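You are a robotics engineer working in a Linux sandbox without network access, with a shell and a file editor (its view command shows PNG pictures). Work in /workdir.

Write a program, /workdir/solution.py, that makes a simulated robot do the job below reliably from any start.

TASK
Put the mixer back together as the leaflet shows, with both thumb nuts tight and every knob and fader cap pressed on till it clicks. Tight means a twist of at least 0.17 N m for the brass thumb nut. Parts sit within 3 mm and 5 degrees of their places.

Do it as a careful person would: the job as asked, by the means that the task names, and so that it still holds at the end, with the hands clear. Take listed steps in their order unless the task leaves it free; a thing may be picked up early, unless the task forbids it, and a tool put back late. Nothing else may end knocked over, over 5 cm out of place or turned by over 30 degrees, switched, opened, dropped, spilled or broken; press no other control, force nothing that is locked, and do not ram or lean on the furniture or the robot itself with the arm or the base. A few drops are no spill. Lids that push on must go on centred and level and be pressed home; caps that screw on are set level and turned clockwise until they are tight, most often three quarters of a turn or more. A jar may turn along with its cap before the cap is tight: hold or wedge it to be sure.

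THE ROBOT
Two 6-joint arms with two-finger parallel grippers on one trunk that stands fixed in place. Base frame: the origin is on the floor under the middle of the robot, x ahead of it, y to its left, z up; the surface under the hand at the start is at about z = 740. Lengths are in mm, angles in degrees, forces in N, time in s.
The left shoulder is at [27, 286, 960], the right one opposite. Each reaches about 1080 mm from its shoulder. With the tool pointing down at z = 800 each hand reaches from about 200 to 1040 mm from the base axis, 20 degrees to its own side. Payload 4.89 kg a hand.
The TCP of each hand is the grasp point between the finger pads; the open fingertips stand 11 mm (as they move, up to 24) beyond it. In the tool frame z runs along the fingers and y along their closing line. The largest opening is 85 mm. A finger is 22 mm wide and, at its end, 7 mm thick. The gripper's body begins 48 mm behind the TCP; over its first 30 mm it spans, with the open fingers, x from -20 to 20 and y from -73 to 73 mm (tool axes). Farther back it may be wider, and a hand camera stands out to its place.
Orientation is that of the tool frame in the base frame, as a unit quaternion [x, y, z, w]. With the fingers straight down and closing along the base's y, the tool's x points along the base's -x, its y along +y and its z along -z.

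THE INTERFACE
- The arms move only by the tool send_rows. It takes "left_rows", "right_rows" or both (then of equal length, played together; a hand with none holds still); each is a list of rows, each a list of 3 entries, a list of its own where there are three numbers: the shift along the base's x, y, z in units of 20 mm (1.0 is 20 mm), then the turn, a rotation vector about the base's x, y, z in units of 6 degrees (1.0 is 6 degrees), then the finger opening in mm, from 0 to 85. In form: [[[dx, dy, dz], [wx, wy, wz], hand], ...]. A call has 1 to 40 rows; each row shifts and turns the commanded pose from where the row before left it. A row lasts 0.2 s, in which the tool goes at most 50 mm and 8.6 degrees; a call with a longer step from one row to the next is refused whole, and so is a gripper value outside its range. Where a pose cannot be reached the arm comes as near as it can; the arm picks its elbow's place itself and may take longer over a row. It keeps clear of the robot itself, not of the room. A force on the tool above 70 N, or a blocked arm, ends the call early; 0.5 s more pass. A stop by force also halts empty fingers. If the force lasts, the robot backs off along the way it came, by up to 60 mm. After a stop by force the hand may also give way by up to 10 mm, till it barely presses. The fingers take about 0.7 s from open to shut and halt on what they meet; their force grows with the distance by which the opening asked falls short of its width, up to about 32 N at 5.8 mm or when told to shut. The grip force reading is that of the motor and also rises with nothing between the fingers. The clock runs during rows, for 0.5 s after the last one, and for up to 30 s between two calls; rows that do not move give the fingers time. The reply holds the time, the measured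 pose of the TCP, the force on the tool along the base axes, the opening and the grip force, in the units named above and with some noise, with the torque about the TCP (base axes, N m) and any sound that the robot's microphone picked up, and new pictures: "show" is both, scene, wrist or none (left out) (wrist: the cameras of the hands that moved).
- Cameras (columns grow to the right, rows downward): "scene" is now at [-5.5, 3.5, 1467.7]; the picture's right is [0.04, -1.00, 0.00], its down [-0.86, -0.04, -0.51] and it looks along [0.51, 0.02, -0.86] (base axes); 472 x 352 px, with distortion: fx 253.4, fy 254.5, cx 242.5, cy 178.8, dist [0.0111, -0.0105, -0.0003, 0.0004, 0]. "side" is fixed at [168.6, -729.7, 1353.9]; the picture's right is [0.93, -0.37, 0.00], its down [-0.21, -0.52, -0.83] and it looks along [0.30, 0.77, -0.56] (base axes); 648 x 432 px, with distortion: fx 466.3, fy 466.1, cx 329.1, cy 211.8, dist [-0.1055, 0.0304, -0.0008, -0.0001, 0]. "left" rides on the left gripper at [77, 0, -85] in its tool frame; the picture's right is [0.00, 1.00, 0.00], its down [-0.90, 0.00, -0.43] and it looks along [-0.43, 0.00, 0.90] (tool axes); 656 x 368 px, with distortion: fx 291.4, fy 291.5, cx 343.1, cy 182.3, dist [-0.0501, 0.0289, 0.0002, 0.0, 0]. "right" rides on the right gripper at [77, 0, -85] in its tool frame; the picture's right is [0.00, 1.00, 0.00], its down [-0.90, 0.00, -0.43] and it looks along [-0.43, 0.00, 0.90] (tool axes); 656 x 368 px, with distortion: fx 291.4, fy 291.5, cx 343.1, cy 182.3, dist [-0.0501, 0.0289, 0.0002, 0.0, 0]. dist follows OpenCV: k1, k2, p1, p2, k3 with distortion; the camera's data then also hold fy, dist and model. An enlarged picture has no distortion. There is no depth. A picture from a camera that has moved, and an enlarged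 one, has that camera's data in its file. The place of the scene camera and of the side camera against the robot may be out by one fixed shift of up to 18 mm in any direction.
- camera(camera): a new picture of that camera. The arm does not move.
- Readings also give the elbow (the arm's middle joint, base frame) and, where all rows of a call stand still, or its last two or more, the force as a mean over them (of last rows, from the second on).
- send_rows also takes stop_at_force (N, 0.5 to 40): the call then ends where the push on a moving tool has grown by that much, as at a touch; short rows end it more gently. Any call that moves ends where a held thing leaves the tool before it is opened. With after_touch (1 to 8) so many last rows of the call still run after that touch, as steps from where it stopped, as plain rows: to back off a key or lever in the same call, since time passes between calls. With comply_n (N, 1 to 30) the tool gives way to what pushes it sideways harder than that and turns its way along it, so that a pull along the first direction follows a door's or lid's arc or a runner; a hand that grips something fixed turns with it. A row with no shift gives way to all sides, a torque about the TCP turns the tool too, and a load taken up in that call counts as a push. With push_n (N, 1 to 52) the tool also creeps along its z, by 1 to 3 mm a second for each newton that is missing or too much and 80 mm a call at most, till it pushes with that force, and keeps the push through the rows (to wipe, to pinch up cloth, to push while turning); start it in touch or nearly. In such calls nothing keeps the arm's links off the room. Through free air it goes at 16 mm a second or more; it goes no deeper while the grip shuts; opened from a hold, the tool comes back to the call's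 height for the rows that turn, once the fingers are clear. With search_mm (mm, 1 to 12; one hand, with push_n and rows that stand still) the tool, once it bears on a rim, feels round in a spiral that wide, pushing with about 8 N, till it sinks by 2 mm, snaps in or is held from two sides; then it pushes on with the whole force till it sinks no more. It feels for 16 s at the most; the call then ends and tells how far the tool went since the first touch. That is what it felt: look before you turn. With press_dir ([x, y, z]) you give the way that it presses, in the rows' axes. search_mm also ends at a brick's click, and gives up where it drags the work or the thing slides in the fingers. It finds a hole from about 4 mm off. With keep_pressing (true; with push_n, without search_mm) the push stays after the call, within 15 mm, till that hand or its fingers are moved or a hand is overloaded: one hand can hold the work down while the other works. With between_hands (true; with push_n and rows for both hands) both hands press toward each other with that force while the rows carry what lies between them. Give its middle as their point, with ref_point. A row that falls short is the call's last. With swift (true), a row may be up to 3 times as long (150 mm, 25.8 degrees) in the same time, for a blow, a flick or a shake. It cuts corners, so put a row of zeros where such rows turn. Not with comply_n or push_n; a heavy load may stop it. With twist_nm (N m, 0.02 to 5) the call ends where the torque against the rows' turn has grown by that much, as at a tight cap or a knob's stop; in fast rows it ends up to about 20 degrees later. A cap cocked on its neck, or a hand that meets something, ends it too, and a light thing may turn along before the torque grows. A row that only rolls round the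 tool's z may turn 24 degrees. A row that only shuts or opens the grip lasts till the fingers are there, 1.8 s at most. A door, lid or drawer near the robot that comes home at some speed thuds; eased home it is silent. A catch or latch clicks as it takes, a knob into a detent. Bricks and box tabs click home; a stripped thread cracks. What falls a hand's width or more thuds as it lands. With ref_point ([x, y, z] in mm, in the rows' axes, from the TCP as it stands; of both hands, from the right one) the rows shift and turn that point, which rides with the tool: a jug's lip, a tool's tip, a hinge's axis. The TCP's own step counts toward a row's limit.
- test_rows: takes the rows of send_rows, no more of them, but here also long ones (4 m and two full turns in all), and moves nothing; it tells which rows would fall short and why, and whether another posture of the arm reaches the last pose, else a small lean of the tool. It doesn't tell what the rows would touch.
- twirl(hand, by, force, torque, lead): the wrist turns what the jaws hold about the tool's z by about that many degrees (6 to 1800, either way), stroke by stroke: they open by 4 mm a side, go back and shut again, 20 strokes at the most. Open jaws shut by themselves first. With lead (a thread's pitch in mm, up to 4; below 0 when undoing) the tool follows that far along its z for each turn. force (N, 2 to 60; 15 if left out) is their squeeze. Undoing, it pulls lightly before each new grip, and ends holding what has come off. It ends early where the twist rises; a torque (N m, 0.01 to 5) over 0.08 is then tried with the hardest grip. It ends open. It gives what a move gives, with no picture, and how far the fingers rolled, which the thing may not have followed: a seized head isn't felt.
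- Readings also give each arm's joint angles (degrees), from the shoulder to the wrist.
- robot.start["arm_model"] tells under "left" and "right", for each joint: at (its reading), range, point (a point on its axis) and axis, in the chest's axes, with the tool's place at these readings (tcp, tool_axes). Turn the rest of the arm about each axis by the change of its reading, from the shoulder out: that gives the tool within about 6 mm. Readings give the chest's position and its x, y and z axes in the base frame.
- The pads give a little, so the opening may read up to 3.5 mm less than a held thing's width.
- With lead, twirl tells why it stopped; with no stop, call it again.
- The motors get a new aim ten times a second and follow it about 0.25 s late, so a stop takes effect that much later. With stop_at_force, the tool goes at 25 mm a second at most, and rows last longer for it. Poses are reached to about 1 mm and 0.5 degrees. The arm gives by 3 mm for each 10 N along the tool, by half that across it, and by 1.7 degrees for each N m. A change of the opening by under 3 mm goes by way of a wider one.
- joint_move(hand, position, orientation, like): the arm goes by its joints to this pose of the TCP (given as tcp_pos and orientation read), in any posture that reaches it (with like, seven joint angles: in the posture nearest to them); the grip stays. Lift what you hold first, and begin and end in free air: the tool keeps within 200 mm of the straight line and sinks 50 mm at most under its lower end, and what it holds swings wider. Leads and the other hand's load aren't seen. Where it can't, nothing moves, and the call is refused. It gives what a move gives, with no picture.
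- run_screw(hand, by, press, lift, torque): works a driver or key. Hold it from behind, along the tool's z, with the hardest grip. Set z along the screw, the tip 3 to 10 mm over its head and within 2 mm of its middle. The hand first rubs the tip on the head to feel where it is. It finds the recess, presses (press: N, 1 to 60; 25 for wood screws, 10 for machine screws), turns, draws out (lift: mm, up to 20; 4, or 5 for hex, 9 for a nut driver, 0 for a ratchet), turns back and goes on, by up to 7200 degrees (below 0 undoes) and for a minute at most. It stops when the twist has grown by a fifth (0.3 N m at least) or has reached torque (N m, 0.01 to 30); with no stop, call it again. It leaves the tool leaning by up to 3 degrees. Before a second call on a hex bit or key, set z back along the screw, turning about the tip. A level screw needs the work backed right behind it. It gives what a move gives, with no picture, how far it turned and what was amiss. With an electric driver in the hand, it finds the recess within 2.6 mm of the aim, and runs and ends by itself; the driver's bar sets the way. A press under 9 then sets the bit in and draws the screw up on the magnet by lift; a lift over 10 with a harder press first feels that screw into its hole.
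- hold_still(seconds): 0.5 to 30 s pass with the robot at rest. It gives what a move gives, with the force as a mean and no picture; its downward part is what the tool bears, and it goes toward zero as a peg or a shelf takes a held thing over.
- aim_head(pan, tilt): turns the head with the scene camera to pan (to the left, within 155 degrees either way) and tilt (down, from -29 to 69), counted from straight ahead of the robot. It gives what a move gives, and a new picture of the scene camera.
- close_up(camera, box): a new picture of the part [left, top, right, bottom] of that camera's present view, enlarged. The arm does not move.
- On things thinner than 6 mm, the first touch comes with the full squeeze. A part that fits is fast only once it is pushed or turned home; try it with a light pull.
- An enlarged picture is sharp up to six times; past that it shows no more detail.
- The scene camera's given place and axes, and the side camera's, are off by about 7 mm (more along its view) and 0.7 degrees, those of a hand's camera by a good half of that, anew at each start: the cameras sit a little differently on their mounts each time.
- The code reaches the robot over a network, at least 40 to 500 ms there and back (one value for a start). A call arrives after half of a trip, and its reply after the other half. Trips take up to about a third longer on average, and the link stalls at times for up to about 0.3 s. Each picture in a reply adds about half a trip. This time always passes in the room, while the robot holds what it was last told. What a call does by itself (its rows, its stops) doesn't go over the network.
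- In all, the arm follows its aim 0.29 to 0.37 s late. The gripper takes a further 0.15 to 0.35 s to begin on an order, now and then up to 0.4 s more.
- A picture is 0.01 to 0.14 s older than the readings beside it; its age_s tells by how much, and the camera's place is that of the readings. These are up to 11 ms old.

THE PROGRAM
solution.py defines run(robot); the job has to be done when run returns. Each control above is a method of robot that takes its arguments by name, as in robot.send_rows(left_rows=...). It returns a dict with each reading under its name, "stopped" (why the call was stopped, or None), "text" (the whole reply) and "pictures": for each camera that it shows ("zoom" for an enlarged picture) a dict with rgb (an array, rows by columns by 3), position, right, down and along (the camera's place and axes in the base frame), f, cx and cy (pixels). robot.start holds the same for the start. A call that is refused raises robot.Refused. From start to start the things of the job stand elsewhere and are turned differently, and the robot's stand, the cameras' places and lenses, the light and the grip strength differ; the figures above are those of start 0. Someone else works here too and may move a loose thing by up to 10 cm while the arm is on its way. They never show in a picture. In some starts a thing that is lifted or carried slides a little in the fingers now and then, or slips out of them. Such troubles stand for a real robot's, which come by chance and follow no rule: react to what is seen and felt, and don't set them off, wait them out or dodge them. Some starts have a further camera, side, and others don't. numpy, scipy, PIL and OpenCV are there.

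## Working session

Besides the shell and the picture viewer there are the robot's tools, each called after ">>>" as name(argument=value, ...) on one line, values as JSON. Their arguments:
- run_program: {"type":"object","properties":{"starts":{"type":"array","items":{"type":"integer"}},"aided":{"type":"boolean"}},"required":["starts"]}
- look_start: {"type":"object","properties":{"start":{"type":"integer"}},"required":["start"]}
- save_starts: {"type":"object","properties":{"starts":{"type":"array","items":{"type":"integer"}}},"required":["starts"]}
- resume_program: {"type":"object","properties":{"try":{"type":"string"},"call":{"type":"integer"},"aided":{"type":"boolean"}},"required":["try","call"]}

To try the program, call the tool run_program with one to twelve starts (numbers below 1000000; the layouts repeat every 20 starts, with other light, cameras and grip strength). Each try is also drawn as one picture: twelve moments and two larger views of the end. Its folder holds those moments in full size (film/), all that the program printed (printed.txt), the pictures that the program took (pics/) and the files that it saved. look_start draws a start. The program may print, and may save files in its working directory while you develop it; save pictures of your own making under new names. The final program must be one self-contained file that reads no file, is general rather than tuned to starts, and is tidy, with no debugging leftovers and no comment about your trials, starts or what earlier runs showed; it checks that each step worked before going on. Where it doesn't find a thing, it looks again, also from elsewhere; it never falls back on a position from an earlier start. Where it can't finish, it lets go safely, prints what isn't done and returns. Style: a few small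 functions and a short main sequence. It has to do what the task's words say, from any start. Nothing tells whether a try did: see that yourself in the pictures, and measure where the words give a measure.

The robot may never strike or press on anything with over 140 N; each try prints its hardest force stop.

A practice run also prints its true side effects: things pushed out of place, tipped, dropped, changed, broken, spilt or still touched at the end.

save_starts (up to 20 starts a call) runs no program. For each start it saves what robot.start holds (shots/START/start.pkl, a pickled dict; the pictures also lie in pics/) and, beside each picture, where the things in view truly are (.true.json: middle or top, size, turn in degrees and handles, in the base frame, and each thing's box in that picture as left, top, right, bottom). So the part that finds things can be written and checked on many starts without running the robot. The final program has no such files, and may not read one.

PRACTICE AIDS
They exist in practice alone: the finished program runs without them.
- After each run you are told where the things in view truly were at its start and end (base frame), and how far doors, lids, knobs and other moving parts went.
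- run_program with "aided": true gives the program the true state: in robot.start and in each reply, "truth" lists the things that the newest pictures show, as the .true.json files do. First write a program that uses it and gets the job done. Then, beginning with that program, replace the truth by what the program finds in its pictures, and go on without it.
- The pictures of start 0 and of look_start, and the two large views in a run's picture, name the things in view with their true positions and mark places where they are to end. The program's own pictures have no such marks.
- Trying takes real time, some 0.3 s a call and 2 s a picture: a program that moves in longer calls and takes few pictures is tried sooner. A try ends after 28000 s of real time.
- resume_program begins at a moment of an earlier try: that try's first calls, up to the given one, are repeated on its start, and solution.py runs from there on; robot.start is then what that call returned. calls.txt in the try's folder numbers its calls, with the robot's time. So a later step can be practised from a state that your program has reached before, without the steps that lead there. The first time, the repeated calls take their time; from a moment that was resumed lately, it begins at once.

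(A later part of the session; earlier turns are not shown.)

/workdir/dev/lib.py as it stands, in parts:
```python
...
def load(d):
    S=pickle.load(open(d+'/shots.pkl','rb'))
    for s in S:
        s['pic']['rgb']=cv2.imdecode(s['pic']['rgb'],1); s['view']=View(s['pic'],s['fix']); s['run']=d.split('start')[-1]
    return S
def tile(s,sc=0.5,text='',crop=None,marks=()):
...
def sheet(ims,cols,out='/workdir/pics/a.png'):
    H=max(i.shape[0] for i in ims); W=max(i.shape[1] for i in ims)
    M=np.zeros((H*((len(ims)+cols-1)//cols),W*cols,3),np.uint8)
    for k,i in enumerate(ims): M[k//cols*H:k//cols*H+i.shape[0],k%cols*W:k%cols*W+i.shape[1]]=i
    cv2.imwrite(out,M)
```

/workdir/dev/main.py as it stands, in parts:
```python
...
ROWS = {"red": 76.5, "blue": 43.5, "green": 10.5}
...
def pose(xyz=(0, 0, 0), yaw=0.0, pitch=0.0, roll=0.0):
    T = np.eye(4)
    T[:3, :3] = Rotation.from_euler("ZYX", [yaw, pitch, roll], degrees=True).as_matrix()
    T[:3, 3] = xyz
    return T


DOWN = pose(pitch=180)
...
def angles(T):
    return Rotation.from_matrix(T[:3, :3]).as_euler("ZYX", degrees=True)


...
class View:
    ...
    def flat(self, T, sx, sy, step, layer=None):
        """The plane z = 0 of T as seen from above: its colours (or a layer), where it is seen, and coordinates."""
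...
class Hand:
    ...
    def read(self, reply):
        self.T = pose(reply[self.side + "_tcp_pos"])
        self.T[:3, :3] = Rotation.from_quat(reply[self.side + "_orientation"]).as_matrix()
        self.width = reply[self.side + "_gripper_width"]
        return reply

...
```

```bash
cd /workdir; cat dev/wrap.py; cat dev/build.sh; cat dev/ed.py; cat dev/sum.py; cat dev/lib.py; ls runs; python3 -c "
import json
d=json.load(open('dev/layouts.json'))
print(type(d))
for k,v in (d.items() if isinstance(d,dict) else enumerate(d)):
    print(k, str(v)[:1500]); break
"
```

```text
# ======== development logging (not part of the final program) ========
import pickle as _pk, sys as _sys, traceback as _tb, builtins as _b
np.set_printoptions(suppress=True, linewidth=200, precision=1)
_LOG, _SHOTS, _ST = open('log.txt', 'w'), [], {'t': 0, 'n': 0}
def log(*a):
    _b.print('%4d %6.1f' % (_ST['n'], _ST['t']), *a, file=_LOG, flush=True)
def sh(T):
    if T is None: return 'None'
    if isinstance(T, np.ndarray) and T.shape == (4, 4): return str(T[:3, 3]) + str(angles(T if T[2, 2] > 0 else T @ DOWN))
    if isinstance(T, Grasp): return 'Grasp %s %s at %s tool %s w%.0f goal %s' % (T.hand.side, T.part.colour, sh(T.part.T), angles(T.part.T @ T.local @ DOWN), T.width, sh(T.goal))
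    return str(T)
class _Robot:
    def __init__(s, r): s.r = r; s.start = r.start; s.Refused = r.Refused
    def __getattr__(s, name):
        f = getattr(s.r, name)
        def call(**k):
            rep = f(**k); _ST['n'] += 1; _ST['t'] = rep.get('time_s', _ST['t'])
            who = [x.name for x in _tb.extract_stack()[:-1] if x.name not in ('send', 'w', 'call', '<genexpr>')]
            opts = {a: b for a, b in k.items() if not a.endswith('_rows') and a != 'box'}
            if name == 'close_up':
                h = _sys._getframe(1).f_locals.get('self'); p = dict(rep['pictures']['zoom'])
                p['rgb'] = cv2.imencode('.jpg', p['rgb'], [1, 97, cv2.IMWRITE_JPEG_SAMPLING_FACTOR, cv2.IMWRITE_JPEG_SAMPLING_FACTOR_444])[1]
                _SHOTS.append(dict(n=_ST['n'], tag='/'.join(who[-3:-1]), side=k['camera'], pic=p, T=h.T, fix=h.fix, mixer=h.mixer, w=h.width, now=_ST.get('now')))
            elif name in ('send_rows', 'twirl'):
                side = k.get('hand') or ('left' if 'left_rows' in k else 'right')
                if opts or rep['stopped'] or rep.get('heard'):
                    extra = {a: b for a, b in rep.items() if a not in ('text', 'pictures', 'truth', 'stopped', 'time_s') and not a.startswith(('left', 'right', 'chest', 'head', 'stopped'))}
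                    log('   ', who[-2:], opts, rep[side + '_tcp_pos'], 'F', rep[side + '_wrist_force'], 'w', rep[side + '_gripper_width'], (rep['stopped'] or '')[:130], extra or '')
            return rep
        return call
def _trace(name, after=None):
    f = globals()[name]
    def w(*a, **k):
        r = f(*a, **k); log(name, sh(r), after(r, *a) if after else ''); return r
    globals()[name] = w
def _m(r, view, colour, T, *a):
    _SHOTS[-1].update(colour=colour, guess=T, found=r)
    return colour + ('' if r is None else ' off %s' % sh(inv(T) @ r))
for _n in ('spot_mixer', 'find_plate', 'see_plate', 'take_plate', 'fit_plate', 'plan', 'free_spot', 'screw_on', 'press_on', 'fit_held'):
    _trace(_n)
_trace('measure', _m)
_trace('take', lambda r, b, g: 'w %.1f' % g.hand.width)
_trace('measure_mixer', lambda r, h, m: '%s %s fix %s' % (h.side, sh(h.mixer), str(h.fix[:3, 3]) + str(angles(h.fix))))
_trace('fit_part', lambda r, b, c, s: '=========== %s %s' % (c, s[:2, 3]))
_scan = Bench.scan
def _scan2(s, *a, **k):
    _scan(s, *a, **k); log('scan', a, len(s.parts), ' '.join('%s%d' % (c[:2], sum(p.colour == c for p in s.parts)) for c in KINDS), len(s.cards)); _ST['bench'] = s
Bench.scan = _scan2
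_run = run
def run(robot):
    try:
        (globals().get('experiment') or _run)(_Robot(robot))
    except Exception:
        log(_tb.format_exc()); print(_tb.format_exc()[-600:])
    finally:
        _pk.dump(_SHOTS, open('shots.pkl', 'wb'))
cd /workdir; cat dev/main.py dev/wrap.py $@ > solution.py; python3 -m py_compile solution.py
import re
def edit(pairs, path='dev/main.py'):
    s=open(path).read()
    for a,b in pairs:
        assert s.count(a)==1,(s.count(a),a)
        s=s.replace(a,b)
    open(path,'w').write(s)
def redefine(name, text, path='dev/main.py'):
    """replace a top-level def or a method (by indentation of text)"""
    s=open(path).read(); text=text.strip('\n')+'\n'; ind=re.match(' *',text).group()
    m=re.search(r'^%s(def|class) %s\b.*\n((%s .*|)\n)*'%(ind,name,ind),s,re.M); assert m,name
    tail=len(m.group())-len(m.group().rstrip('\n'))-1
    s=s[:m.start()]+(text+'\n'*tail if text.strip() else '')+s[m.end():]
    open(path,'w').write(s)
import sys,re
# compact view of logs; -v shows every part, default only those with something unusual
v='-v' in sys.argv
for d in [a for a in sys.argv[1:] if a[0]!='-']:
    print('##',d); cur=[]; odd=False; yaws=[]
    for l in open(d+'/log.txt'):
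        w=l.split(); n=w[0] if w else ''
        if len(w)<3 or not n.isdigit(): print(l.rstrip()[:200]); continue
        k=w[2]; nums=lambda s:[float(x) for x in re.findall(r'-?\d+\.?\d*',s)]
        if k=='plan':
            t=nums(l.split('tool')[1]); p=nums(l.split(' at ')[1])
            cur.append('| #%s %s %s(%d,%d) y%d%s%s'%(n,w[4][0],w[5],p[0],p[1],t[0],' lean%d'%t[1] if abs(t[1])>5 else '',' STAGE' if 'goal None' in l else '')); odd|='goal None' in l or sum(c[0]=='|' for c in cur)>1 or w[4]=='left'
        elif k=='measure':
            if 'None' in l: cur.append('m:None'); odd=True
            else: o=nums(l.split('off')[1]); cur.append('m(%.1f %.1f %.0f°)'%(o[0],o[1],o[3])); last=o
        elif k=='take' and 'None' in l: cur.append('take:None'); odd=True
        elif k=='scan': cur.append('scan%s'%''.join(w[-7:-1]).translate(str.maketrans('','','brelgowh')))
        elif k=='free_spot': cur.append('spot(%d,%d)'%tuple(nums(l)[2:4])); odd=True
        elif k in('press_on','screw_on','fit_held','fit_plate') and 'False' in l: cur.append(k+':False'); odd=True
        elif k=='fit_plate': 
            if odd or v: print('  plate',*cur)
            cur=[]; odd=False
        elif k=='fit_part':
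            if 'True' in l: yaws.append('%.0f'%last[3]); odd|=abs(last[3])>3.4
            if odd or v or 'False' in l: print(' ','OK ' if 'True' in l else 'BAD',*cur)
            cur=[]; odd=False
        elif k[0]=='[':
            if 'search_mm' in l: cur.append('SEARCH'+('+snap' if 'snap' in l else '')); odd|='screw' not in l
            elif 'stopped in' in l and 'as much as was asked' not in l: cur.append('#%s STOP:'%n+l.split('hand):')[-1][:60].strip()); odd=True
            h=re.search(r"'heard': '([^']*)'",l)
            if h and h.group(1)!='snap': cur.append('#%s heard:'%n+h.group(1)); odd=True
    print('  end',n,w[1] if w else '',*cur,'| yaws',*yaws)
import sys,time,pickle,json,glob
exec(open('/workdir/dev/main.py').read())
np.set_printoptions(suppress=True,linewidth=170,precision=2)
def load(d):
    S=pickle.load(open(d+'/shots.pkl','rb'))
    for s in S:
        s['pic']['rgb']=cv2.imdecode(s['pic']['rgb'],1); s['view']=View(s['pic'],s['fix']); s['run']=d.split('start')[-1]
    return S
def tile(s,sc=0.5,text='',crop=None,marks=()):
    im=s['pic']['rgb'][...,::-1].copy()
    for T,col in marks:
        if T is None: continue
        h=KINDS[s['colour']].height; a,b=s['view'].pixel(put(T,[(0,0,h),(0,6,h)])).astype(int)
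        cv2.circle(im,tuple(a),4,col,1); cv2.line(im,tuple(a),tuple(b),col,1)
    if crop: im=im[:,328-crop//2:328+crop//2]
    im=cv2.resize(im,None,fx=sc,fy=sc,interpolation=cv2.INTER_AREA)
    cv2.putText(im,'%s #%d %s'%(s['run'],s['n'],text),(3,13),0,0.45,(0,255,255),1); return im
def sheet(ims,cols,out='/workdir/pics/a.png'):
    H=max(i.shape[0] for i in ims); W=max(i.shape[1] for i in ims)
    M=np.zeros((H*((len(ims)+cols-1)//cols),W*cols,3),np.uint8)
    for k,i in enumerate(ims): M[k//cols*H:k//cols*H+i.shape[0],k%cols*W:k%cols*W+i.shape[1]]=i
    cv2.imwrite(out,M)
002_start3
003_start0
004_start0
005_start0
006_start1
006_start10
006_start11
006_start12
006_start2
006_start3
006_start4
006_start5
006_start6
006_start7
006_start8
006_start9
007_start1
008_start1
009_start1
010_start1
011_start0
011_start1
011_start11
011_start4
<class 'dict'>
0 [{'name': 'open mixer', 'centre': [424.0, 18.0, 770.0], 'size': [192.0, 260.0, 60.0], 'yaw': 179.0, 'tilt': 0, 'foot_top_z': [740.0, 800.0], 'box': [102, -13, 330, 95]}, {'name': 'mixer faceplate', 'centre': [450.0, 265.0, 751.0], 'size': [170.0, 256.0, 23.0], 'yaw': -85.0, 'tilt': 0, 'foot_top_z': [740.0, 763.0], 'box': [350, -13, 486, 133]}, {'name': 'brass thumb nut', 'centre': [677.0, -229.0, 747.0], 'size': [24.0, 24.0, 14.0], 'yaw': -30.0, 'tilt': 0, 'foot_top_z': [740.0, 754.0], 'box': [95, 180, 115, 196]}, {'name': 'brass thumb nut', 'centre': [561.0, -244.0, 747.0], 'size': [24.0, 24.0, 14.0], 'yaw': -92.0, 'tilt': 0, 'foot_top_z': [740.0, 754.0], 'box': [56, 109, 79, 128]}, {'name': 'red mixer knob', 'centre': [267.0, 102.0, 749.0], 'size': [17.0, 17.0, 18.0], 'yaw': -161.0, 'tilt': 0, 'foot_top_z': [740.0, 758.0]}, {'name': 'red mixer knob', 'centre': [303.0, -179.0, 749.0], 'size': [17.0, 17.0, 18.0], 'yaw':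 -179.0, 'tilt': 0, 'foot_top_z': [740.0, 758.0]}, {'name': 'red mixer knob', 'centre': [222.0, -153.0, 749.0], 'size': [17.0, 17.0, 18.0], 'yaw': 157.0, 'tilt': 0, 'foot_top_z': [740.0, 758.0]}, {'name': 'red mixer knob', 'centre': [359.0, -147.0, 749.0], 'size': [17.0, 17.0, 18.0], 'yaw': -145.0, 'tilt': 0, 'foot_top_z': [740.0, 758.0]}, {'name': 'blue mixer knob', 'centre': [625.0, -146.0, 749.0], 'size': [17.0, 17.0, 18.0], 'yaw': 62.0, 'tilt': 0, 'foot_top_z': [740.0, 758.0], 'box': [137, 151, 155, 166]}, {'name': 'blue mixer knob', 'centre': [217.0, -263.
```

```bash
cd /workdir; sed -n 312,442p dev/main.py
```

```text
# ---------------------------------------------------------------- the hands

class Hand:
    """One arm with its gripper and camera, and the mixer's pose as that arm measures it."""

    def __init__(self, robot, side):
        start = robot.start
        self.robot, self.side = robot, side
        self.shoulder = np.add(start["chest position"], start["arm_model"][side]["point"][0])
        self.lens = View(start["pictures"][side])
        self.fix, self.mixer, self.opening = np.eye(4), None, 85.0
        self.read(start)

    def read(self, reply):
        self.T = pose(reply[self.side + "_tcp_pos"])
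        self.T[:3, :3] = Rotation.from_quat(reply[self.side + "_orientation"]).as_matrix()
        self.width = reply[self.side + "_gripper_width"]
        return reply

    @property
    def table(self):
        return self.mixer[2, 3] - CASE_HEIGHT

    def send(self, rows, **options):
        return self.read(self.robot.send_rows(**{self.side + "_rows": rows}, **options))

    def move(self, *goals, step=45.0, **options):
        """Goes through the poses in straight lines; the reply tells whether it was stopped."""
        states = [np.r_[T[:3, 3], angles(T @ DOWN)] for T in (self.T, *goals)]
        path = [states[0]]
        for a, b in zip(states, states[1:]):
            n = int(max(norm((b - a)[:3]) / step, abs(b - a)[3:].sum() / 8.4)) + 1
            path.extend(np.linspace(a, b, n + 1)[1:])
        path = np.array(path)
        turns = Rotation.from_euler("ZYX", path[:, 3:], degrees=True)
        turns = (turns[1:] * turns[:-1].inv()).as_rotvec(degrees=True) / 6
        rows = [[d.tolist(), w.tolist(), self.opening] for d, w in zip(np.diff(path[:, :3], axis=0) / 20, turns)]
        for i in range(0, len(rows), 40):
            reply = self.send(rows[i:i + 40], **options)
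            if reply["stopped"]:
                break
        return reply

    def grip(self, opening):
        self.opening = float(opening)
        return self.send([[[0, 0, 0], [0, 0, 0], self.opening]])

    def settle(self, goal):
        for _ in range(4):
            self.move(goal)
            if norm((self.T - goal)[:2, 3]) < 0.6:
                break

    def travel(self, goal, step=45.0):
        """Up, across and to the goal, staying in front of the cards except to reach in or out."""
        height, limit = self.table + TRAVEL, self.mixer[0, 3] + 110
        up, over = (raised(T, max(0, height - T[2, 3])) for T in (self.T, goal))
        out, back = (pose((min(0, limit - T[0, 3]), 0, 0)) @ T for T in (up, over))
        near = norm((up - over)[:2, 3]) < 30 and norm((up - over)[:3, :3]) < 0.5
        return self.move(up, *(() if near else (out, back)), over, step=step)

    def park(self):
        aside = self.shoulder + (360, np.copysign(180, self.shoulder[1]), 160)
        if norm(self.T[:3, 3] - aside) > 20:
            if self.mixer is not None:
                self.travel(tool((min(self.T[0, 3], self.mixer[0, 3]), self.T[1, 3], max(self.T[2, 3], 950))))
            self.move(tool(aside))

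    def reaches(self, T):
        wrist = put(T, (0, 0, -242)) - self.shoulder
        other = wrist + (0, 2 * self.shoulder[1], 0)
        yaw = np.degrees(np.arctan2(-T[0, 1], T[1, 1]))
        return (norm(wrist) < REACH[1] and min(norm(wrist[:2]), norm(other[:2]) - 100) > REACH[0]
                and abs(yaw) <= 120 and abs(yaw - np.degrees(np.arctan2(wrist[1], wrist[0]))) < 145)

    def viewpoint(self, target, distance, yaw=0.0, lean=0.0):
        """The reachable pose most like the one asked for, from which the camera sees the target."""
        options = product(range(-90, 91, 15), range(-35, 46, 5))
        for y, l in sorted(options, key=lambda o: abs(o[0] - yaw) + 3 * abs(o[1] - lean)):
            T = tool((0, 0, 0), y, l)
            T[:3, 3] = target - put(T @ CAMERA, np.array([0, -0.12, 1]) * distance)
            if self.reaches(T):
                return T
        return None

    def look(self, points):
        """An enlarged picture of what lies between the points."""
        uv = self.lens.pixel(points, self.T @ CAMERA @ self.fix)
        box = np.r_[np.clip(uv.min(0), 0, self.lens.size - 20), np.clip(uv.max(0), 20, self.lens.size)]
        return View(self.robot.close_up(camera=self.side, box=box.astype(int).tolist())["pictures"]["zoom"], self.fix)

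    def look_from(self, T, size, distance, yaw=0.0, lean=0.0):
        """A picture of the area of that size round T, or None if the arm cannot get it."""
        place = self.viewpoint(T[:3, 3], distance, yaw, lean)
        if place is None:
            return None
        self.opening = 85.0
        self.travel(place)
        self.grip(85)
        return self.look(corners(T, *size))


# ---------------------------------------------------------------- the mixer and its faceplate

def spot_mixer(robot):
    """The mixer's rough pose, give or take half a turn, from the head camera."""
    plane = pose((700, 0, BENCH + CASE_HEIGHT - BOARD_DEPTH))
    for pan, tilt in ((None, None), (0, 50), (30, 50), (-30, 50), (0, 35)):
        reply = robot.camera(camera="scene") if pan is None else robot.aim_head(pan=pan, tilt=tilt)
        view = View(reply["pictures"]["scene"])
        green, seen, grid = view.flat(plane, 1100, 1400, 2.0, view.mask("green"))
        for middle, area, (short, long), turn in blobs(seen & (green > 0.5), grid, 18):
            if 130 < short < 200 and 190 < long < 280 and area > 0.8 * short * long:
                return plane @ pose(middle + (0, 0, BOARD_DEPTH), turn)
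    raise Stuck("the mixer is not in sight")


def measure_mixer(hand, mixer):
    """Measures the mixer's pose, and how the hand's camera sits, on the pads of the open board."""
    hand.mixer, sights = mixer, []
    board = raised(mixer, -BOARD_DEPTH)
    for yaw, lean, distance in ((0, 15, 330), (75, 5, 260), (0, -25, 280), (-75, 5, 260), (30, 25, 260), (-30, -10, 260)):
        view = hand.look_from(board, (170, 220) if sights else (230, 290), distance, yaw, lean)
        turns = (0,) if sights else np.r_[-9:10:1.5, 171:190:1.5]
        found = locate(view, BOARD, board, 16 if sights else 45, turns) if view else None
        if found is not None:
            board = pose((*found[:2, 3], board[2, 3]), angles(found)[0])
            sights.append((view, marks(view, BOARD, found)))
        if len(sights) >= 4:
```

```bash
cd /workdir; python3 dev/sum.py -v runs/011_start11 | cut -c1-400; cat runs/011_start11/printed.txt | tail -20; ls runs/011_start11
```

```text
## runs/011_start11
  plate
  OK  scan001000 scan001000 scan113300 scan143422 scan244422 scan344422 | #67 r brass(395,-135) y0 m(0.6 0.2 0°) m(0.8 0.1 -0°) SEARCH m(0.4 -0.2 -0°)
  OK  | #84 l brass(680,205) y0 m(0.2 -1.3 0°) m(0.9 -1.3 -0°) m(0.4 0.2 -0°)
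  OK  | #103 r red(453,-1) y24 m(-0.2 -0.4 0°) m(-0.3 0.6 -2°) m(-0.4 -0.6 2°)
  OK  | #117 r red(598,-81) y43 m(-0.6 -0.4 -1°) m(-0.2 0.7 -2°) m(-0.9 -0.0 -1°)
  OK  | #129 r red(645,-17) y-45 m(-0.1 0.2 -1°) m(0.9 -0.0 -0°) m(0.4 -0.4 -1°)
  BAD | #142 l red(668,-125) y62 m(0.8 1.5 0°) m(-3.8 -0.3 -1°) fit_held:False spot(638,-145) | #155 l red(638,-145) y63 m(0.1 1.3 -0°) m(-3.8 -0.8 -0°) fit_held:False spot(638,-145) | #166 l red(638,-145) y62 m(-0.5 0.1 0°) m(-3.1 -0.1 -1°) fit_held:False spot(638,-145) | #177 l red(638,-145) y63 m(0.5 -0.1 -0°) m(-3.8 -0.1 -1°) fit_held:False spot(638,-145) | #188 l red(638,-145) y62 m(0.2 0.9 -
  OK  | #254 r blue(458,-41) y-23 m(0.1 -0.4 1°) m(0.9 -0.2 1°) m(0.1 -0.5 -1°)
  OK  | #271 r blue(349,9) y-50 m(-0.0 -0.4 -1°) m(0.6 0.7 -0°) m(-0.1 -0.6 2°)
  OK  | #283 r blue(409,-76) y-66 m(0.5 0.1 -0°) m(4.0 2.8 -10°) fit_held:False spot(409,-76) | #294 r blue(409,-76) y-66 m(-0.5 0.1 -1°) m(0.6 0.7 1°) m(0.9 0.5 -2°)
  OK  | #306 r blue(623,217) y89 m(-0.4 -0.1 0°) m(0.5 1.0 -0°) SEARCH+snap m(-1.4 0.2 2°)
  OK  | #320 r green(725,-30) y37 m(0.1 -0.2 -3°) m(-0.2 0.6 1°) m(-1.1 -0.2 1°)
  OK  | #332 r green(455,-145) y-76 m(-0.0 -0.4 1°) m(0.4 0.9 0°) m(-0.1 -0.5 1°)
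  OK  | #345 r green(394,0) y-61 m(0.6 0.3 -0°) m(0.7 0.9 -2°) m(1.0 0.7 2°)
  OK  | #357 r green(571,55) y-85 m(-0.2 0.2 -1°) m(0.4 0.3 1°) m(-0.4 -0.6 1°)
  OK  | #369 r white(658,-71) y29 m(-0.0 -0.0 -0°) m(-0.5 0.4 0°) SEARCH+snap m(-0.3 -0.0 -0°)
  OK  | #382 r orange(587,-10) y0 m(0.0 -0.1 -0°) m(-0.7 -0.2 -0°) SEARCH+snap m(-0.2 -0.1 0°)
  OK  | #395 r orange(713,76) y-83 m(-0.3 0.0 0°) m(0.1 -0.5 1°) m(-0.4 0.4 -1°)
  OK  | #409 r white(677,-209) y40 m(-0.3 -0.0 0°) m(-0.5 0.6 -0°) SEARCH+snap m(-0.5 -0.2 0°)
  end 425 1293.9 | yaws -0 -0 2 -1 -1 -1 2 -2 2 1 1 2 1 -0 0 -1 0
Not done: [('red', 57.0, 76.5)]
calls.txt
film
film.png
log.txt
pics
printed.txt
shots.pkl
solution.py
```

View /workdir/start0/pics/000_side.png

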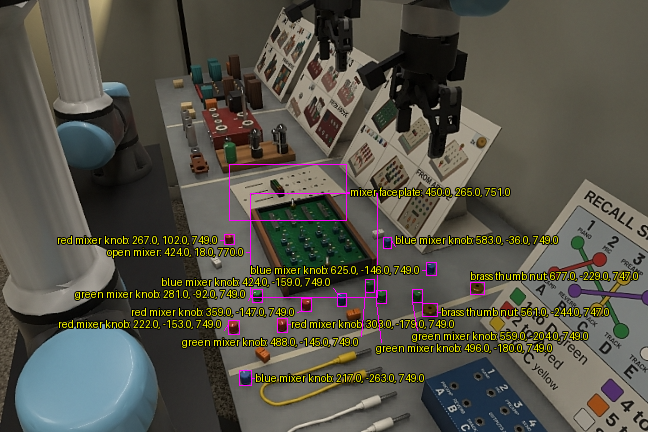

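```bash
cd /workdir; cat > dev/t6.py <<'E'
exec(open('/workdir/dev/lib.py').read())
S=[s for d in sorted(glob.glob('runs/011_*')) for s in load(d)]
H=[s for s in S if 'fit_held' in s['tag'] and s.get('colour') in ROWS]
print(len(H), H[0]['pic']['rgb'].shape, H[0]['pic']['f'])
ims=[]
seen=set()
for s in H:
    g,f=s['guess'],s['found']
    off=None if f is None else (inv(g)@f)[:2,3]
    bad=f is None or norm(off)>1.8
    key=(s['run'],s['colour'],round(angles(s['T']@DOWN)[0]/10),s['side'])
    if bad and key not in seen:
        seen.add(key)
        ims.append(tile(s,0.62,s['side'][0]+(' None' if f is None else str(np.round(off,1))),crop=440,marks=[(g,(0,255,0)),(f,(0,0,255))]))
print(len(ims)); sheet(ims[:20],5)
E
python3 dev/t6.py
```

```text
84 (373, 656, 3) 1125.2
11
```

View /workdir/pics/a.png

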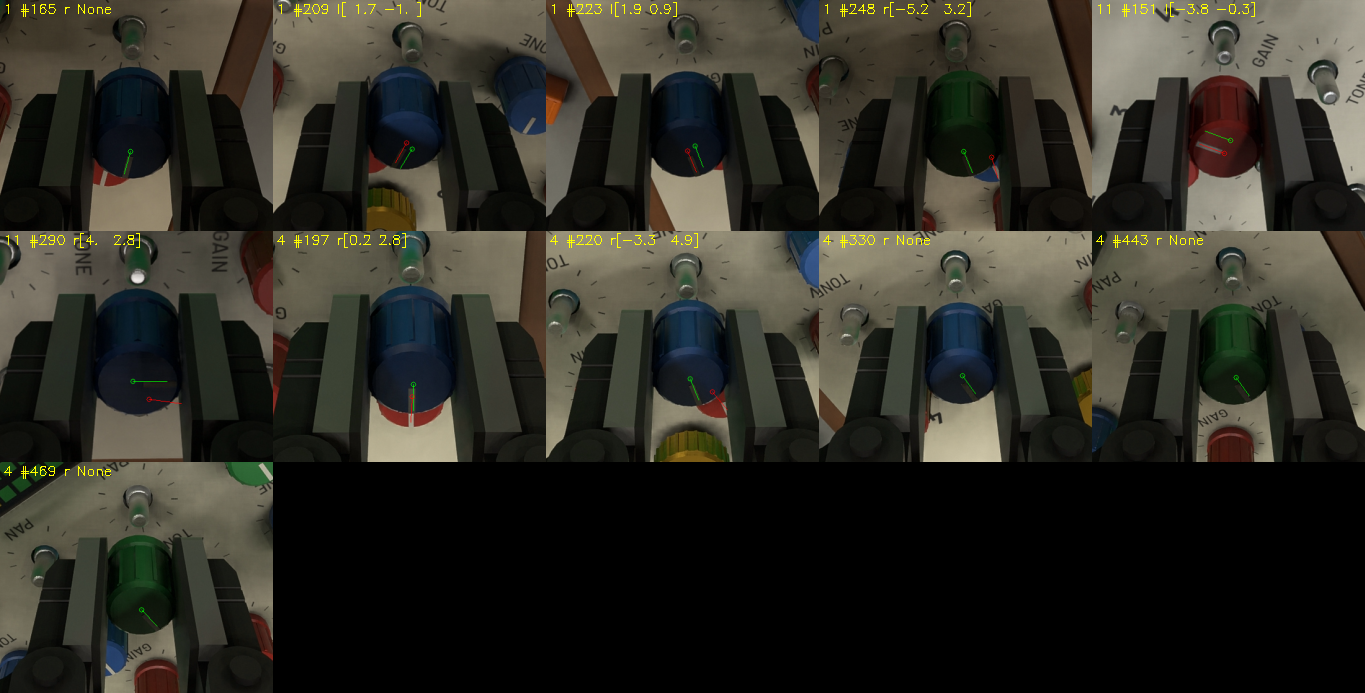

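```bash
cd /workdir; grep -h "measure_mixer" runs/011_*/log.txt | cut -c1-200; python3 - <<'E'
import json
d=json.load(open('dev/layouts.json'))
for k,v in d.items():
    print(k,[ (t['centre'],t['yaw']) for t in v if t['name'] in('open mixer','mixer faceplate')])
E
grep -n "press_on\|'snap'" runs/011_start11/log.txt | cut -c1-220 | head -50
```

```text
  15   32.5 measure_mixer None left [424.7  20.9 787. ][179.6  -0.   -0. ] fix [1.  3.2 2.9][-0.2  0.4  0.2]
  29   67.3 measure_mixer None right [424.9  18.8 786.5][179.6  -0.    0. ] fix [ 1.   3.  -5.5][-0.2  0.4 -0.1]
  15   26.1 measure_mixer None left [473.5 158.5 786.9][-90.3   0.   -0. ] fix [-3.7 -1.9  4.8][ 0.5  0.1 -0.7]
  29   55.2 measure_mixer None right [472.5 159.8 786.6][-90.2   0.   -0. ] fix [ 0.7 -2.9 -3.3][ 0.  -0.   0.3]
  15   29.0 measure_mixer None left [450.8 172.6 786.6][89.7  0.  -0. ] fix [-2.5 -0.3 -6.4][0.2 0.4 0.2]
  29   60.4 measure_mixer None right [450.6 174.4 786.2][89.6  0.  -0. ] fix [ 0.7  0.3 -6. ][ 0.2 -0.2 -0.2]
  15   26.8 measure_mixer None left [424.5 109.8 786.7][-90.   0.  -0.] fix [-1.3  1.4  2.5][-0.4 -0.2 -0.3]
  29   56.2 measure_mixer None right [423.5 109.  786.8][-90.2   0.   -0. ] fix [-2.7 -3.4  3.8][ 0.3  0.1 -0.3]
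0 [([424.0, 18.0, 770.0], 179.0), ([450.0, 265.0, 751.0], -85.0)]
1 [([475.0, 160.0, 770.0], -90.0), ([440.0, 388.0, 751.0], -89.0)]
2 [([410.0, 14.0, 770.0], -88.0), ([404.0, 254.0, 751.0], -94.0)]
3 [([832.0, 117.0, 770.0], -92.0), ([792.0, 356.0, 751.0], -91.0)]
4 [([425.0, 110.0, 770.0], -90.0), ([410.0, 331.0, 751.0], 95.0)]
5 [([484.0, 136.0, 770.0], -90.0), ([460.0, 353.0, 751.0], -94.0)]
6 [([422.0, 117.0, 770.0], -92.0), ([452.0, 352.0, 751.0], -94.0)]
7 [([475.0, 160.0, 770.0], -90.0), ([402.0, 374.0, 751.0], 95.0)]
8 [([475.0, 160.0, 770.0], -90.0), ([470.0, 370.0, 751.0], -91.0)]
9 [([492.0, 197.0, 770.0], -86.0), ([479.0, 431.0, 751.0], -94.0)]
10 [([525.0, 101.0, 770.0], -91.0), ([546.0, 325.0, 751.0], -79.0)]
11 [([450.0, 174.0, 770.0], 90.0), ([553.0, 391.0, 751.0], -92.0)]
12 [([426.0, 167.0, 770.0], -90.0), ([389.0, 395.0, 751.0], -98.0)]
13 [([437.0, 111.0, 770.0], -92.0), ([410.0, 334.0, 751.0], 82.0)]
14 [([552.0, 99.0, 770.0], -89.0), ([500.0, 337.0, 751.0], 82.0)]
15 [([476.0, -3.0, 770.0], -89.0), ([420.0, 235.0, 751.0], -97.0)]
16 [([525.0, 110.0, 770.0], -90.0), ([495.0, 344.0, 751.0], -94.0)]
17 [([475.0, 60.0, 770.0], -90.0), ([449.0, 273.0, 751.0], -86.0)]
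18 [([475.0, 10.0, 770.0], -90.0), ([414.0, 222.0, 751.0], 83.0)]
19 [([409.0, 53.0, 770.0], -86.0), ([388.0, 294.0, 751.0], -85.0)]
50: 114  604.5     ['press_on', 'move'] {'stop_at_force': 10} [373.9, 117.9, 814.4] F [-1.5, -5.7, 4.9] w 17.7  {'heard': 'snap'}
51: 114  604.5 press_on True 
60: 126  627.8     ['press_on', 'move'] {'stop_at_force': 10} [374.9, 155.7, 816.0] F [-0.3, -1.9, 1.9] w 16.9  {'heard': 'snap'}
61: 126  627.8 press_on True 
70: 139  652.8     ['press_on', 'move'] {'stop_at_force': 10} [374.5, 193.4, 815.6] F [-0.8, -1.2, 6.1] w 16.9  {'heard': 'snap'}
71: 139  652.8 press_on True 
161: 268  976.3     ['press_on', 'move'] {'stop_at_force': 10} [406.5, 116.9, 813.2] F [-1.2, 2.6, 3.3] w 17.5  {'heard': 'snap'}
162: 268  976.3 press_on True 
171: 280  998.3     ['press_on', 'move'] {'stop_at_force': 10} [407.3, 155.3, 815.5] F [-0.4, -1.6, 4.0] w 17.7  {'heard': 'snap'}
172: 280  998.3 press_on True 
189: 303 1049.0     ['press_on', 'move'] {'stop_at_force': 10} [407.5, 192.9, 815.3] F [-0.2, -3.6, 4.9] w 16.6  {'heard': 'snap'}
190: 303 1049.0 press_on True 
199: 316 1073.6     ['press_on', 'move'] {'stop_at_force': 10} [408.4, 230.3, 823.6] F [-1.0, -1.6, -0.8] w 17.5 stopped in row 7 (right hand): the force on the tool changed by as much as was asked; the commanded pose no
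200: 317 1077.3     ['fit_held', 'press_on'] {'push_n': 15, 'search_mm': 4} [408.4, 230.1, 814.1] F [-0.6, 0.3, -0.2] w 17.5 stopped in row 1 (right hand): it sank and bears again, or is held from two sides; the commande
201: 317 1077.3 press_on True 
210: 329 1103.2     ['press_on', 'move'] {'stop_at_force': 10} [439.7, 117.5, 815.1] F [-3.8, -2.0, 3.5] w 16.9  {'heard': 'snap'}
211: 329 1103.2 press_on True 
220: 342 1127.1     ['press_on', 'move'] {'stop_at_force': 10} [439.9, 155.1, 814.8] F [1.2, -1.7, 3.4] w 17.5  {'heard': 'snap'}
221: 342 1127.1 press_on True 
230: 354 1151.1     ['press_on', 'move'] {'stop_at_force': 10} [440.5, 192.6, 815.6] F [-1.8, 0.2, -0.3] w 16.9 stopped in row 9 (right hand): the force on the tool changed by as much as was asked; the commanded pose now
231: 354 1151.1 press_on True 
240: 366 1176.1     ['press_on', 'move'] {'stop_at_force': 10} [440.7, 230.9, 814.9] F [0.2, 0.8, 0.7] w 17.2 stopped in row 9 (right hand): the force on the tool changed by as much as was asked; the commanded pose now l
241: 366 1176.1 press_on True 
250: 378 1198.0     ['press_on', 'move'] {'stop_at_force': 10} [516.1, 117.6, 822.0] F [-1.5, -1.7, 1.1] w 12.7 stopped in row 9 (right hand): the force on the tool changed by as much as was asked; the commanded pose now
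251: 379 1201.8     ['fit_held', 'press_on'] {'push_n': 15, 'search_mm': 4} [515.0, 116.5, 815.2] F [0.1, 0.7, 0.9] w 12.7 stopped in row 1 (right hand): it sank and bears again, or is held from two sides; the commanded 
252: 379 1201.8 press_on True 
261: 391 1223.0     ['press_on', 'move'] {'stop_at_force': 10} [522.6, 154.7, 820.1] F [-2.1, -2.2, -1.3] w 12.9 stopped in row 9 (right hand): the force on the tool changed by as much as was asked; the commanded pose no
262: 392 1229.7     ['fit_held', 'press_on'] {'push_n': 15, 'search_mm': 4} [521.9, 154.1, 814.9] F [0.4, 2.5, -2.5] w 12.9 stopped in row 1 (right hand): it sank and bears again, or is held from two sides; the commanded
263: 392 1229.7 press_on True 
272: 405 1255.1     ['press_on', 'move'] {'stop_at_force': 10} [509.3, 192.8, 815.7] F [-4.1, -1.6, 6.2] w 13.2  
273: 406 1257.3     ['press_on', 'move'] {'stop_at_force': 25} [508.8, 192.1, 813.9] F [-6.1, -5.3, 24.6] w 12.8  {'heard': 'snap'}
274: 406 1257.3 press_on True 
283: 421 1287.3     ['press_on', 'move'] {'stop_at_force': 10} [520.7, 232.9, 822.8] F [-0.5, 0.0, 1.3] w 12.6 stopped in row 9 (right hand): the force on the tool changed by as much as was asked; the commanded pose now 
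284: 422 1290.9     ['fit_held', 'press_on'] {'push_n': 15, 'search_mm': 4} [519.6, 230.4, 814.7] F [0.9, -0.5, 0.8] w 12.6 stopped in row 1 (right hand): it sank and bears again, or is held from two sides; the commanded
285: 422 1290.9 press_on True 
```

```bash
cd /workdir; cat > dev/t7.py <<'E'
exec(open('/workdir/dev/lib.py').read())
for d in sorted(glob.glob('runs/011_*')):
  print(d)
  for s in load(d):
    if 'fit_held' in s['tag'] and s.get('colour') and s['found'] is not None and (s['side']=='left' or s['n']<135):
        g=inv(s['T'])@s['guess']; f=inv(s['T'])@s['found']
        print(s['n'],s['side'][0],s['colour'],'guess',g[:3,3],'found',f[:3,3],'tool',angles(s['T']@DOWN),'w',s['w'], 'cam', (inv(s['T'])@s['view'].given)[:3,3])
E
python3 dev/t7.py | cut -c1-200; sed -n 72,92p runs/011_start11/log.txt | cut -c1-230
```

```text
runs/011_start0
85 r brass guess [ 1.25  0.   27.83] found [ 0.77 -0.09 27.83] tool [-0.   -0.    0.23] w 25.0 cam [ 75.6   -0.36 -84.3 ]
runs/011_start1
74 r brass guess [ 0.24  0.   29.8 ] found [-0.33 -0.27 29.8 ] tool [ 0.11 -0.23  0.34] w 25.7 cam [ 77.47  -0.54 -84.32]
93 r brass guess [ 0.19  0.   27.49] found [-0.13  0.45 27.49] tool [-0.34 -0.11  0.34] w 24.6 cam [ 77.33  -0.16 -84.46]
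109 r red guess [ 1.03  0.   27.49] found [ 1.01  0.47 27.49] tool [23.65 -0.25  0.07] w 17.6 cam [ 77.86  -0.03 -84.24]
122 r red guess [-1.27  0.   28.49] found [-2.46 -0.38 28.48] tool [-48.01  -0.     0.  ] w 16.8 cam [ 77.15  -0.65 -84.5 ]
209 l blue guess [ 1.67 -0.   27.99] found [ 3.24 -1.12 28.  ] tool [23.9  -0.15 -0.38] w 17.5 cam [ 77.41  -1.49 -84.5 ]
223 l blue guess [ 1.27  0.   25.9 ] found [-0.13 -1.53 25.89] tool [-18.3    0.21  -0.15] w 17.7 cam [ 76.08  -1.37 -84.02]
234 l blue guess [-1.29 -0.   28.4 ] found [-2.42 -1.44 28.4 ] tool [-18.19   0.04   0.23] w 17.8 cam [ 76.59  -1.24 -84.26]
runs/011_start11
74 r brass guess [-0.18  0.   27.72] found [-0.96  0.1  27.72] tool [-0.34  0.11 -0.23] w 23.9 cam [ 77.77   0.3  -84.15]
93 l brass guess [ 0.28 -0.   27.6 ] found [-0.58 -1.34 27.61] tool [ 0.46 -0.11 -0.34] w 25.0 cam [ 77.34  -1.49 -84.35]
112 r red guess [-0.29 -0.   27.32] found [ 0.12 -0.46 27.32] tool [-24.24   0.14   0.09] w 17.7 cam [ 77.96  -0.11 -84.42]
124 r red guess [ 0.66 -0.   28.71] found [ 0.99 -0.71 28.71] tool [-48.52  -0.1    0.05] w 16.9 cam [ 77.53  -0.39 -84.24]
151 l red guess [ 0.14 -0.   28.01] found [-3.41 -1.26 28.02] tool [-66.59   0.19  -0.13] w 17.5 cam [ 75.56  -1.15 -84.35]
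162 l red guess [-0.15  0.   28.41] found [-3.97 -0.8  28.42] tool [-66.49   0.06   0.1 ] w 17.6 cam [ 75.46  -0.88 -84.12]
173 l red guess [-0.24  0.   27.91] found [-3.14 -1.15 27.91] tool [-66.17   0.13  -0.22] w 17.7 cam [ 76.08  -1.36 -84.12]
184 l red guess [-0.22 -0.   27.81] found [-3.72 -1.47 27.81] tool [-66.49   0.48   0.1 ] w 17.5 cam [ 75.72  -1.57 -84.58]
195 l red guess [-0.23  0.   27.71] found [-3.3  -1.44 27.7 ] tool [-66.58   0.44   0.26] w 17.6 cam [ 75.94  -1.35 -84.02]
206 l red guess [-0.39  0.   28.21] found [-3.74 -1.08 28.22] tool [-66.08   0.06   0.1 ] w 17.9 cam [ 75.92  -1.12 -84.02]
217 l red guess [ 0.36  0.   28.61] found [-3.27 -1.04 28.59] tool [-66.43  -0.1    0.06] w 17.5 cam [ 75.66  -1.09 -84.43]
228 l red guess [ 0.51  0.   27.61] found [-2.25 -0.89 27.61] tool [-66.49  -0.06  -0.1 ] w 17.8 cam [ 76.1   -0.8  -83.98]
239 l red guess [ 0.06  0.   27.71] found [-2.54 -1.4  27.71] tool [-66.17   0.06   0.1 ] w 17.4 cam [ 76.27  -1.31 -84.12]
250 l red guess [ 0.13 -0.   26.81] found [-3.34 -1.36 26.81] tool [-66.74  -0.09  -0.35] w 17.6 cam [ 75.79  -1.41 -84.12]
runs/011_start4
75 r brass guess [ 0.04  0.   28.06] found [ 0.16 -0.35 28.06] tool [-0.11  0.34  0.34] w 25.0 cam [ 76.61  -0.74 -84.45]
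126 r brass guess [-0.38  0.   27.56] found [-1.79 -0.04 27.57] tool [-0.23 -0.    0.  ] w 23.8 cam [ 76.4   -1.01 -84.3 ]
182 l red guess [ 0.83  0.   27.69] found [ 1.5   0.3  27.68] tool [-5.62 -0.56  0.26] w 16.6 cam [ 75.62   0.09 -84.24]
 139  652.8 fit_held True 
 142  656.7 measure [374.7 194.4 786.2][88.4  0.  -0. ] red off [ 0.4 -0.4  0. ][-1.2  0.   0. ]
 142  656.7 fit_part True =========== red [19.  76.5]
 142  656.7 plan Grasp left red at [ 668.5 -125.   739.2][-141.4    0.     0. ] tool [62.6 -0.   0. ] w17 goal [374.6 230.  786.6][89.7  0.  -0. ] 
 146  670.5 measure [ 668.8 -126.6  739.6][-141.    0.    0.] red off [0.8 1.5 0. ][0.4 0.  0. ]
 148  674.6     ['take', 'move'] {'stop_at_force': 8} [669.1, -126.7, 767.7] F [0.3, 0.0, -0.7] w 28.9  
 149  676.6 take [ 0.1  0.  28. ][-156.3   -0.1   -0.1] w 17.5
 151  684.0 measure [375.1 226.8 818.3][88.7 -0.2  0.3] red off [-3.8 -0.3  0. ][-1.  0.  0.]
 151  684.0 fit_held False 
 151  684.0 free_spot [ 638.1 -145.2  739.6][-141.    0.    0.] 
 154  695.8     ['set_down', 'move'] {'stop_at_force': 4} [638.6, -146.4, 767.6] F [0.5, -0.1, 0.7] w 17.5 stopped in row 6 (left hand): the force on the tool changed by as much as was asked; the commanded pose now lies on the row
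 155  697.4 plan Grasp left red at [ 638.1 -145.2  739.6][-141.    0.    0.] tool [63. -0.  0.] w17 goal [374.6 230.  786.6][89.7  0.  -0. ] 
 157  699.2 measure [ 638.8 -146.3  739.6][-141.3    0.     0. ] red off [0.1 1.3 0. ][-0.3  0.   0. ]
 159  703.1     ['take', 'move'] {'stop_at_force': 8} [638.4, -146.3, 768.1] F [1.2, 0.0, 0.4] w 28.2  
 160  704.7 take [-0.1  0.  28.4][-155.8   -0.1   -0.1] w 17.6
 162  711.9 measure [373.3 226.5 817.3][89.  -0.2  0. ] red off [-3.8 -0.8  0. ][-0.3  0.   0. ]
 162  711.9 fit_held False 
 162  711.9 free_spot [ 638.1 -145.2  739.6][-141.3    0.     0. ] 
 165  723.4     ['set_down', 'move'] {'stop_at_force': 4} [637.9, -145.2, 768.1] F [0.0, 0.0, 1.1] w 17.6 stopped in row 6 (left hand): the force on the tool changed by as much as was asked; the commanded pose now lies on the row'
 166  725.0 plan Grasp left red at [ 638.1 -145.2  739.6][-141.3    0.     0. ] tool [62.7 -0.   0. ] w17 goal [374.6 230.  786.6][89.7  0.  -0. ] 
 168  726.8 measure [ 638.5 -144.9  739.6][-140.8    0.     0. ] red off [-0.5  0.1  0. ][0.5 0.  0. ]
```

```bash
cd /workdir; cat > dev/t6.py <<'E'
exec(open('/workdir/dev/lib.py').read())
S=[s for d in sorted(glob.glob('runs/011_*')) for s in load(d)]
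H=[s for s in S if 'fit_held' in s['tag'] and s.get('colour') in ROWS]
ims=[]; seen=set()
for s in H:
    g,f=s['guess'],s['found']
    key=(s['run'],s['colour'],round(angles(s['T']@DOWN)[0]/4),s['side'])
    if key in seen: continue
    seen.add(key)
    im,_,_=s['view'].flat(g@pose((0,0,18)),26,26,0.2)
    c=im[45:85,45:85].max(-1).mean()
    im=np.clip(im*110/c,0,255).astype(np.uint8)[::-1,:,::-1].copy()
    cv2.putText(im,'%s#%d %d %s'%(s['run'],s['n'],c,'N' if f is None else ''),(2,12),0,0.4,(0,255,255),1)
    ims.append(im)
print(len(ims)); sheet(ims,10)
E
python3 dev/t6.py
```

```text
50
```

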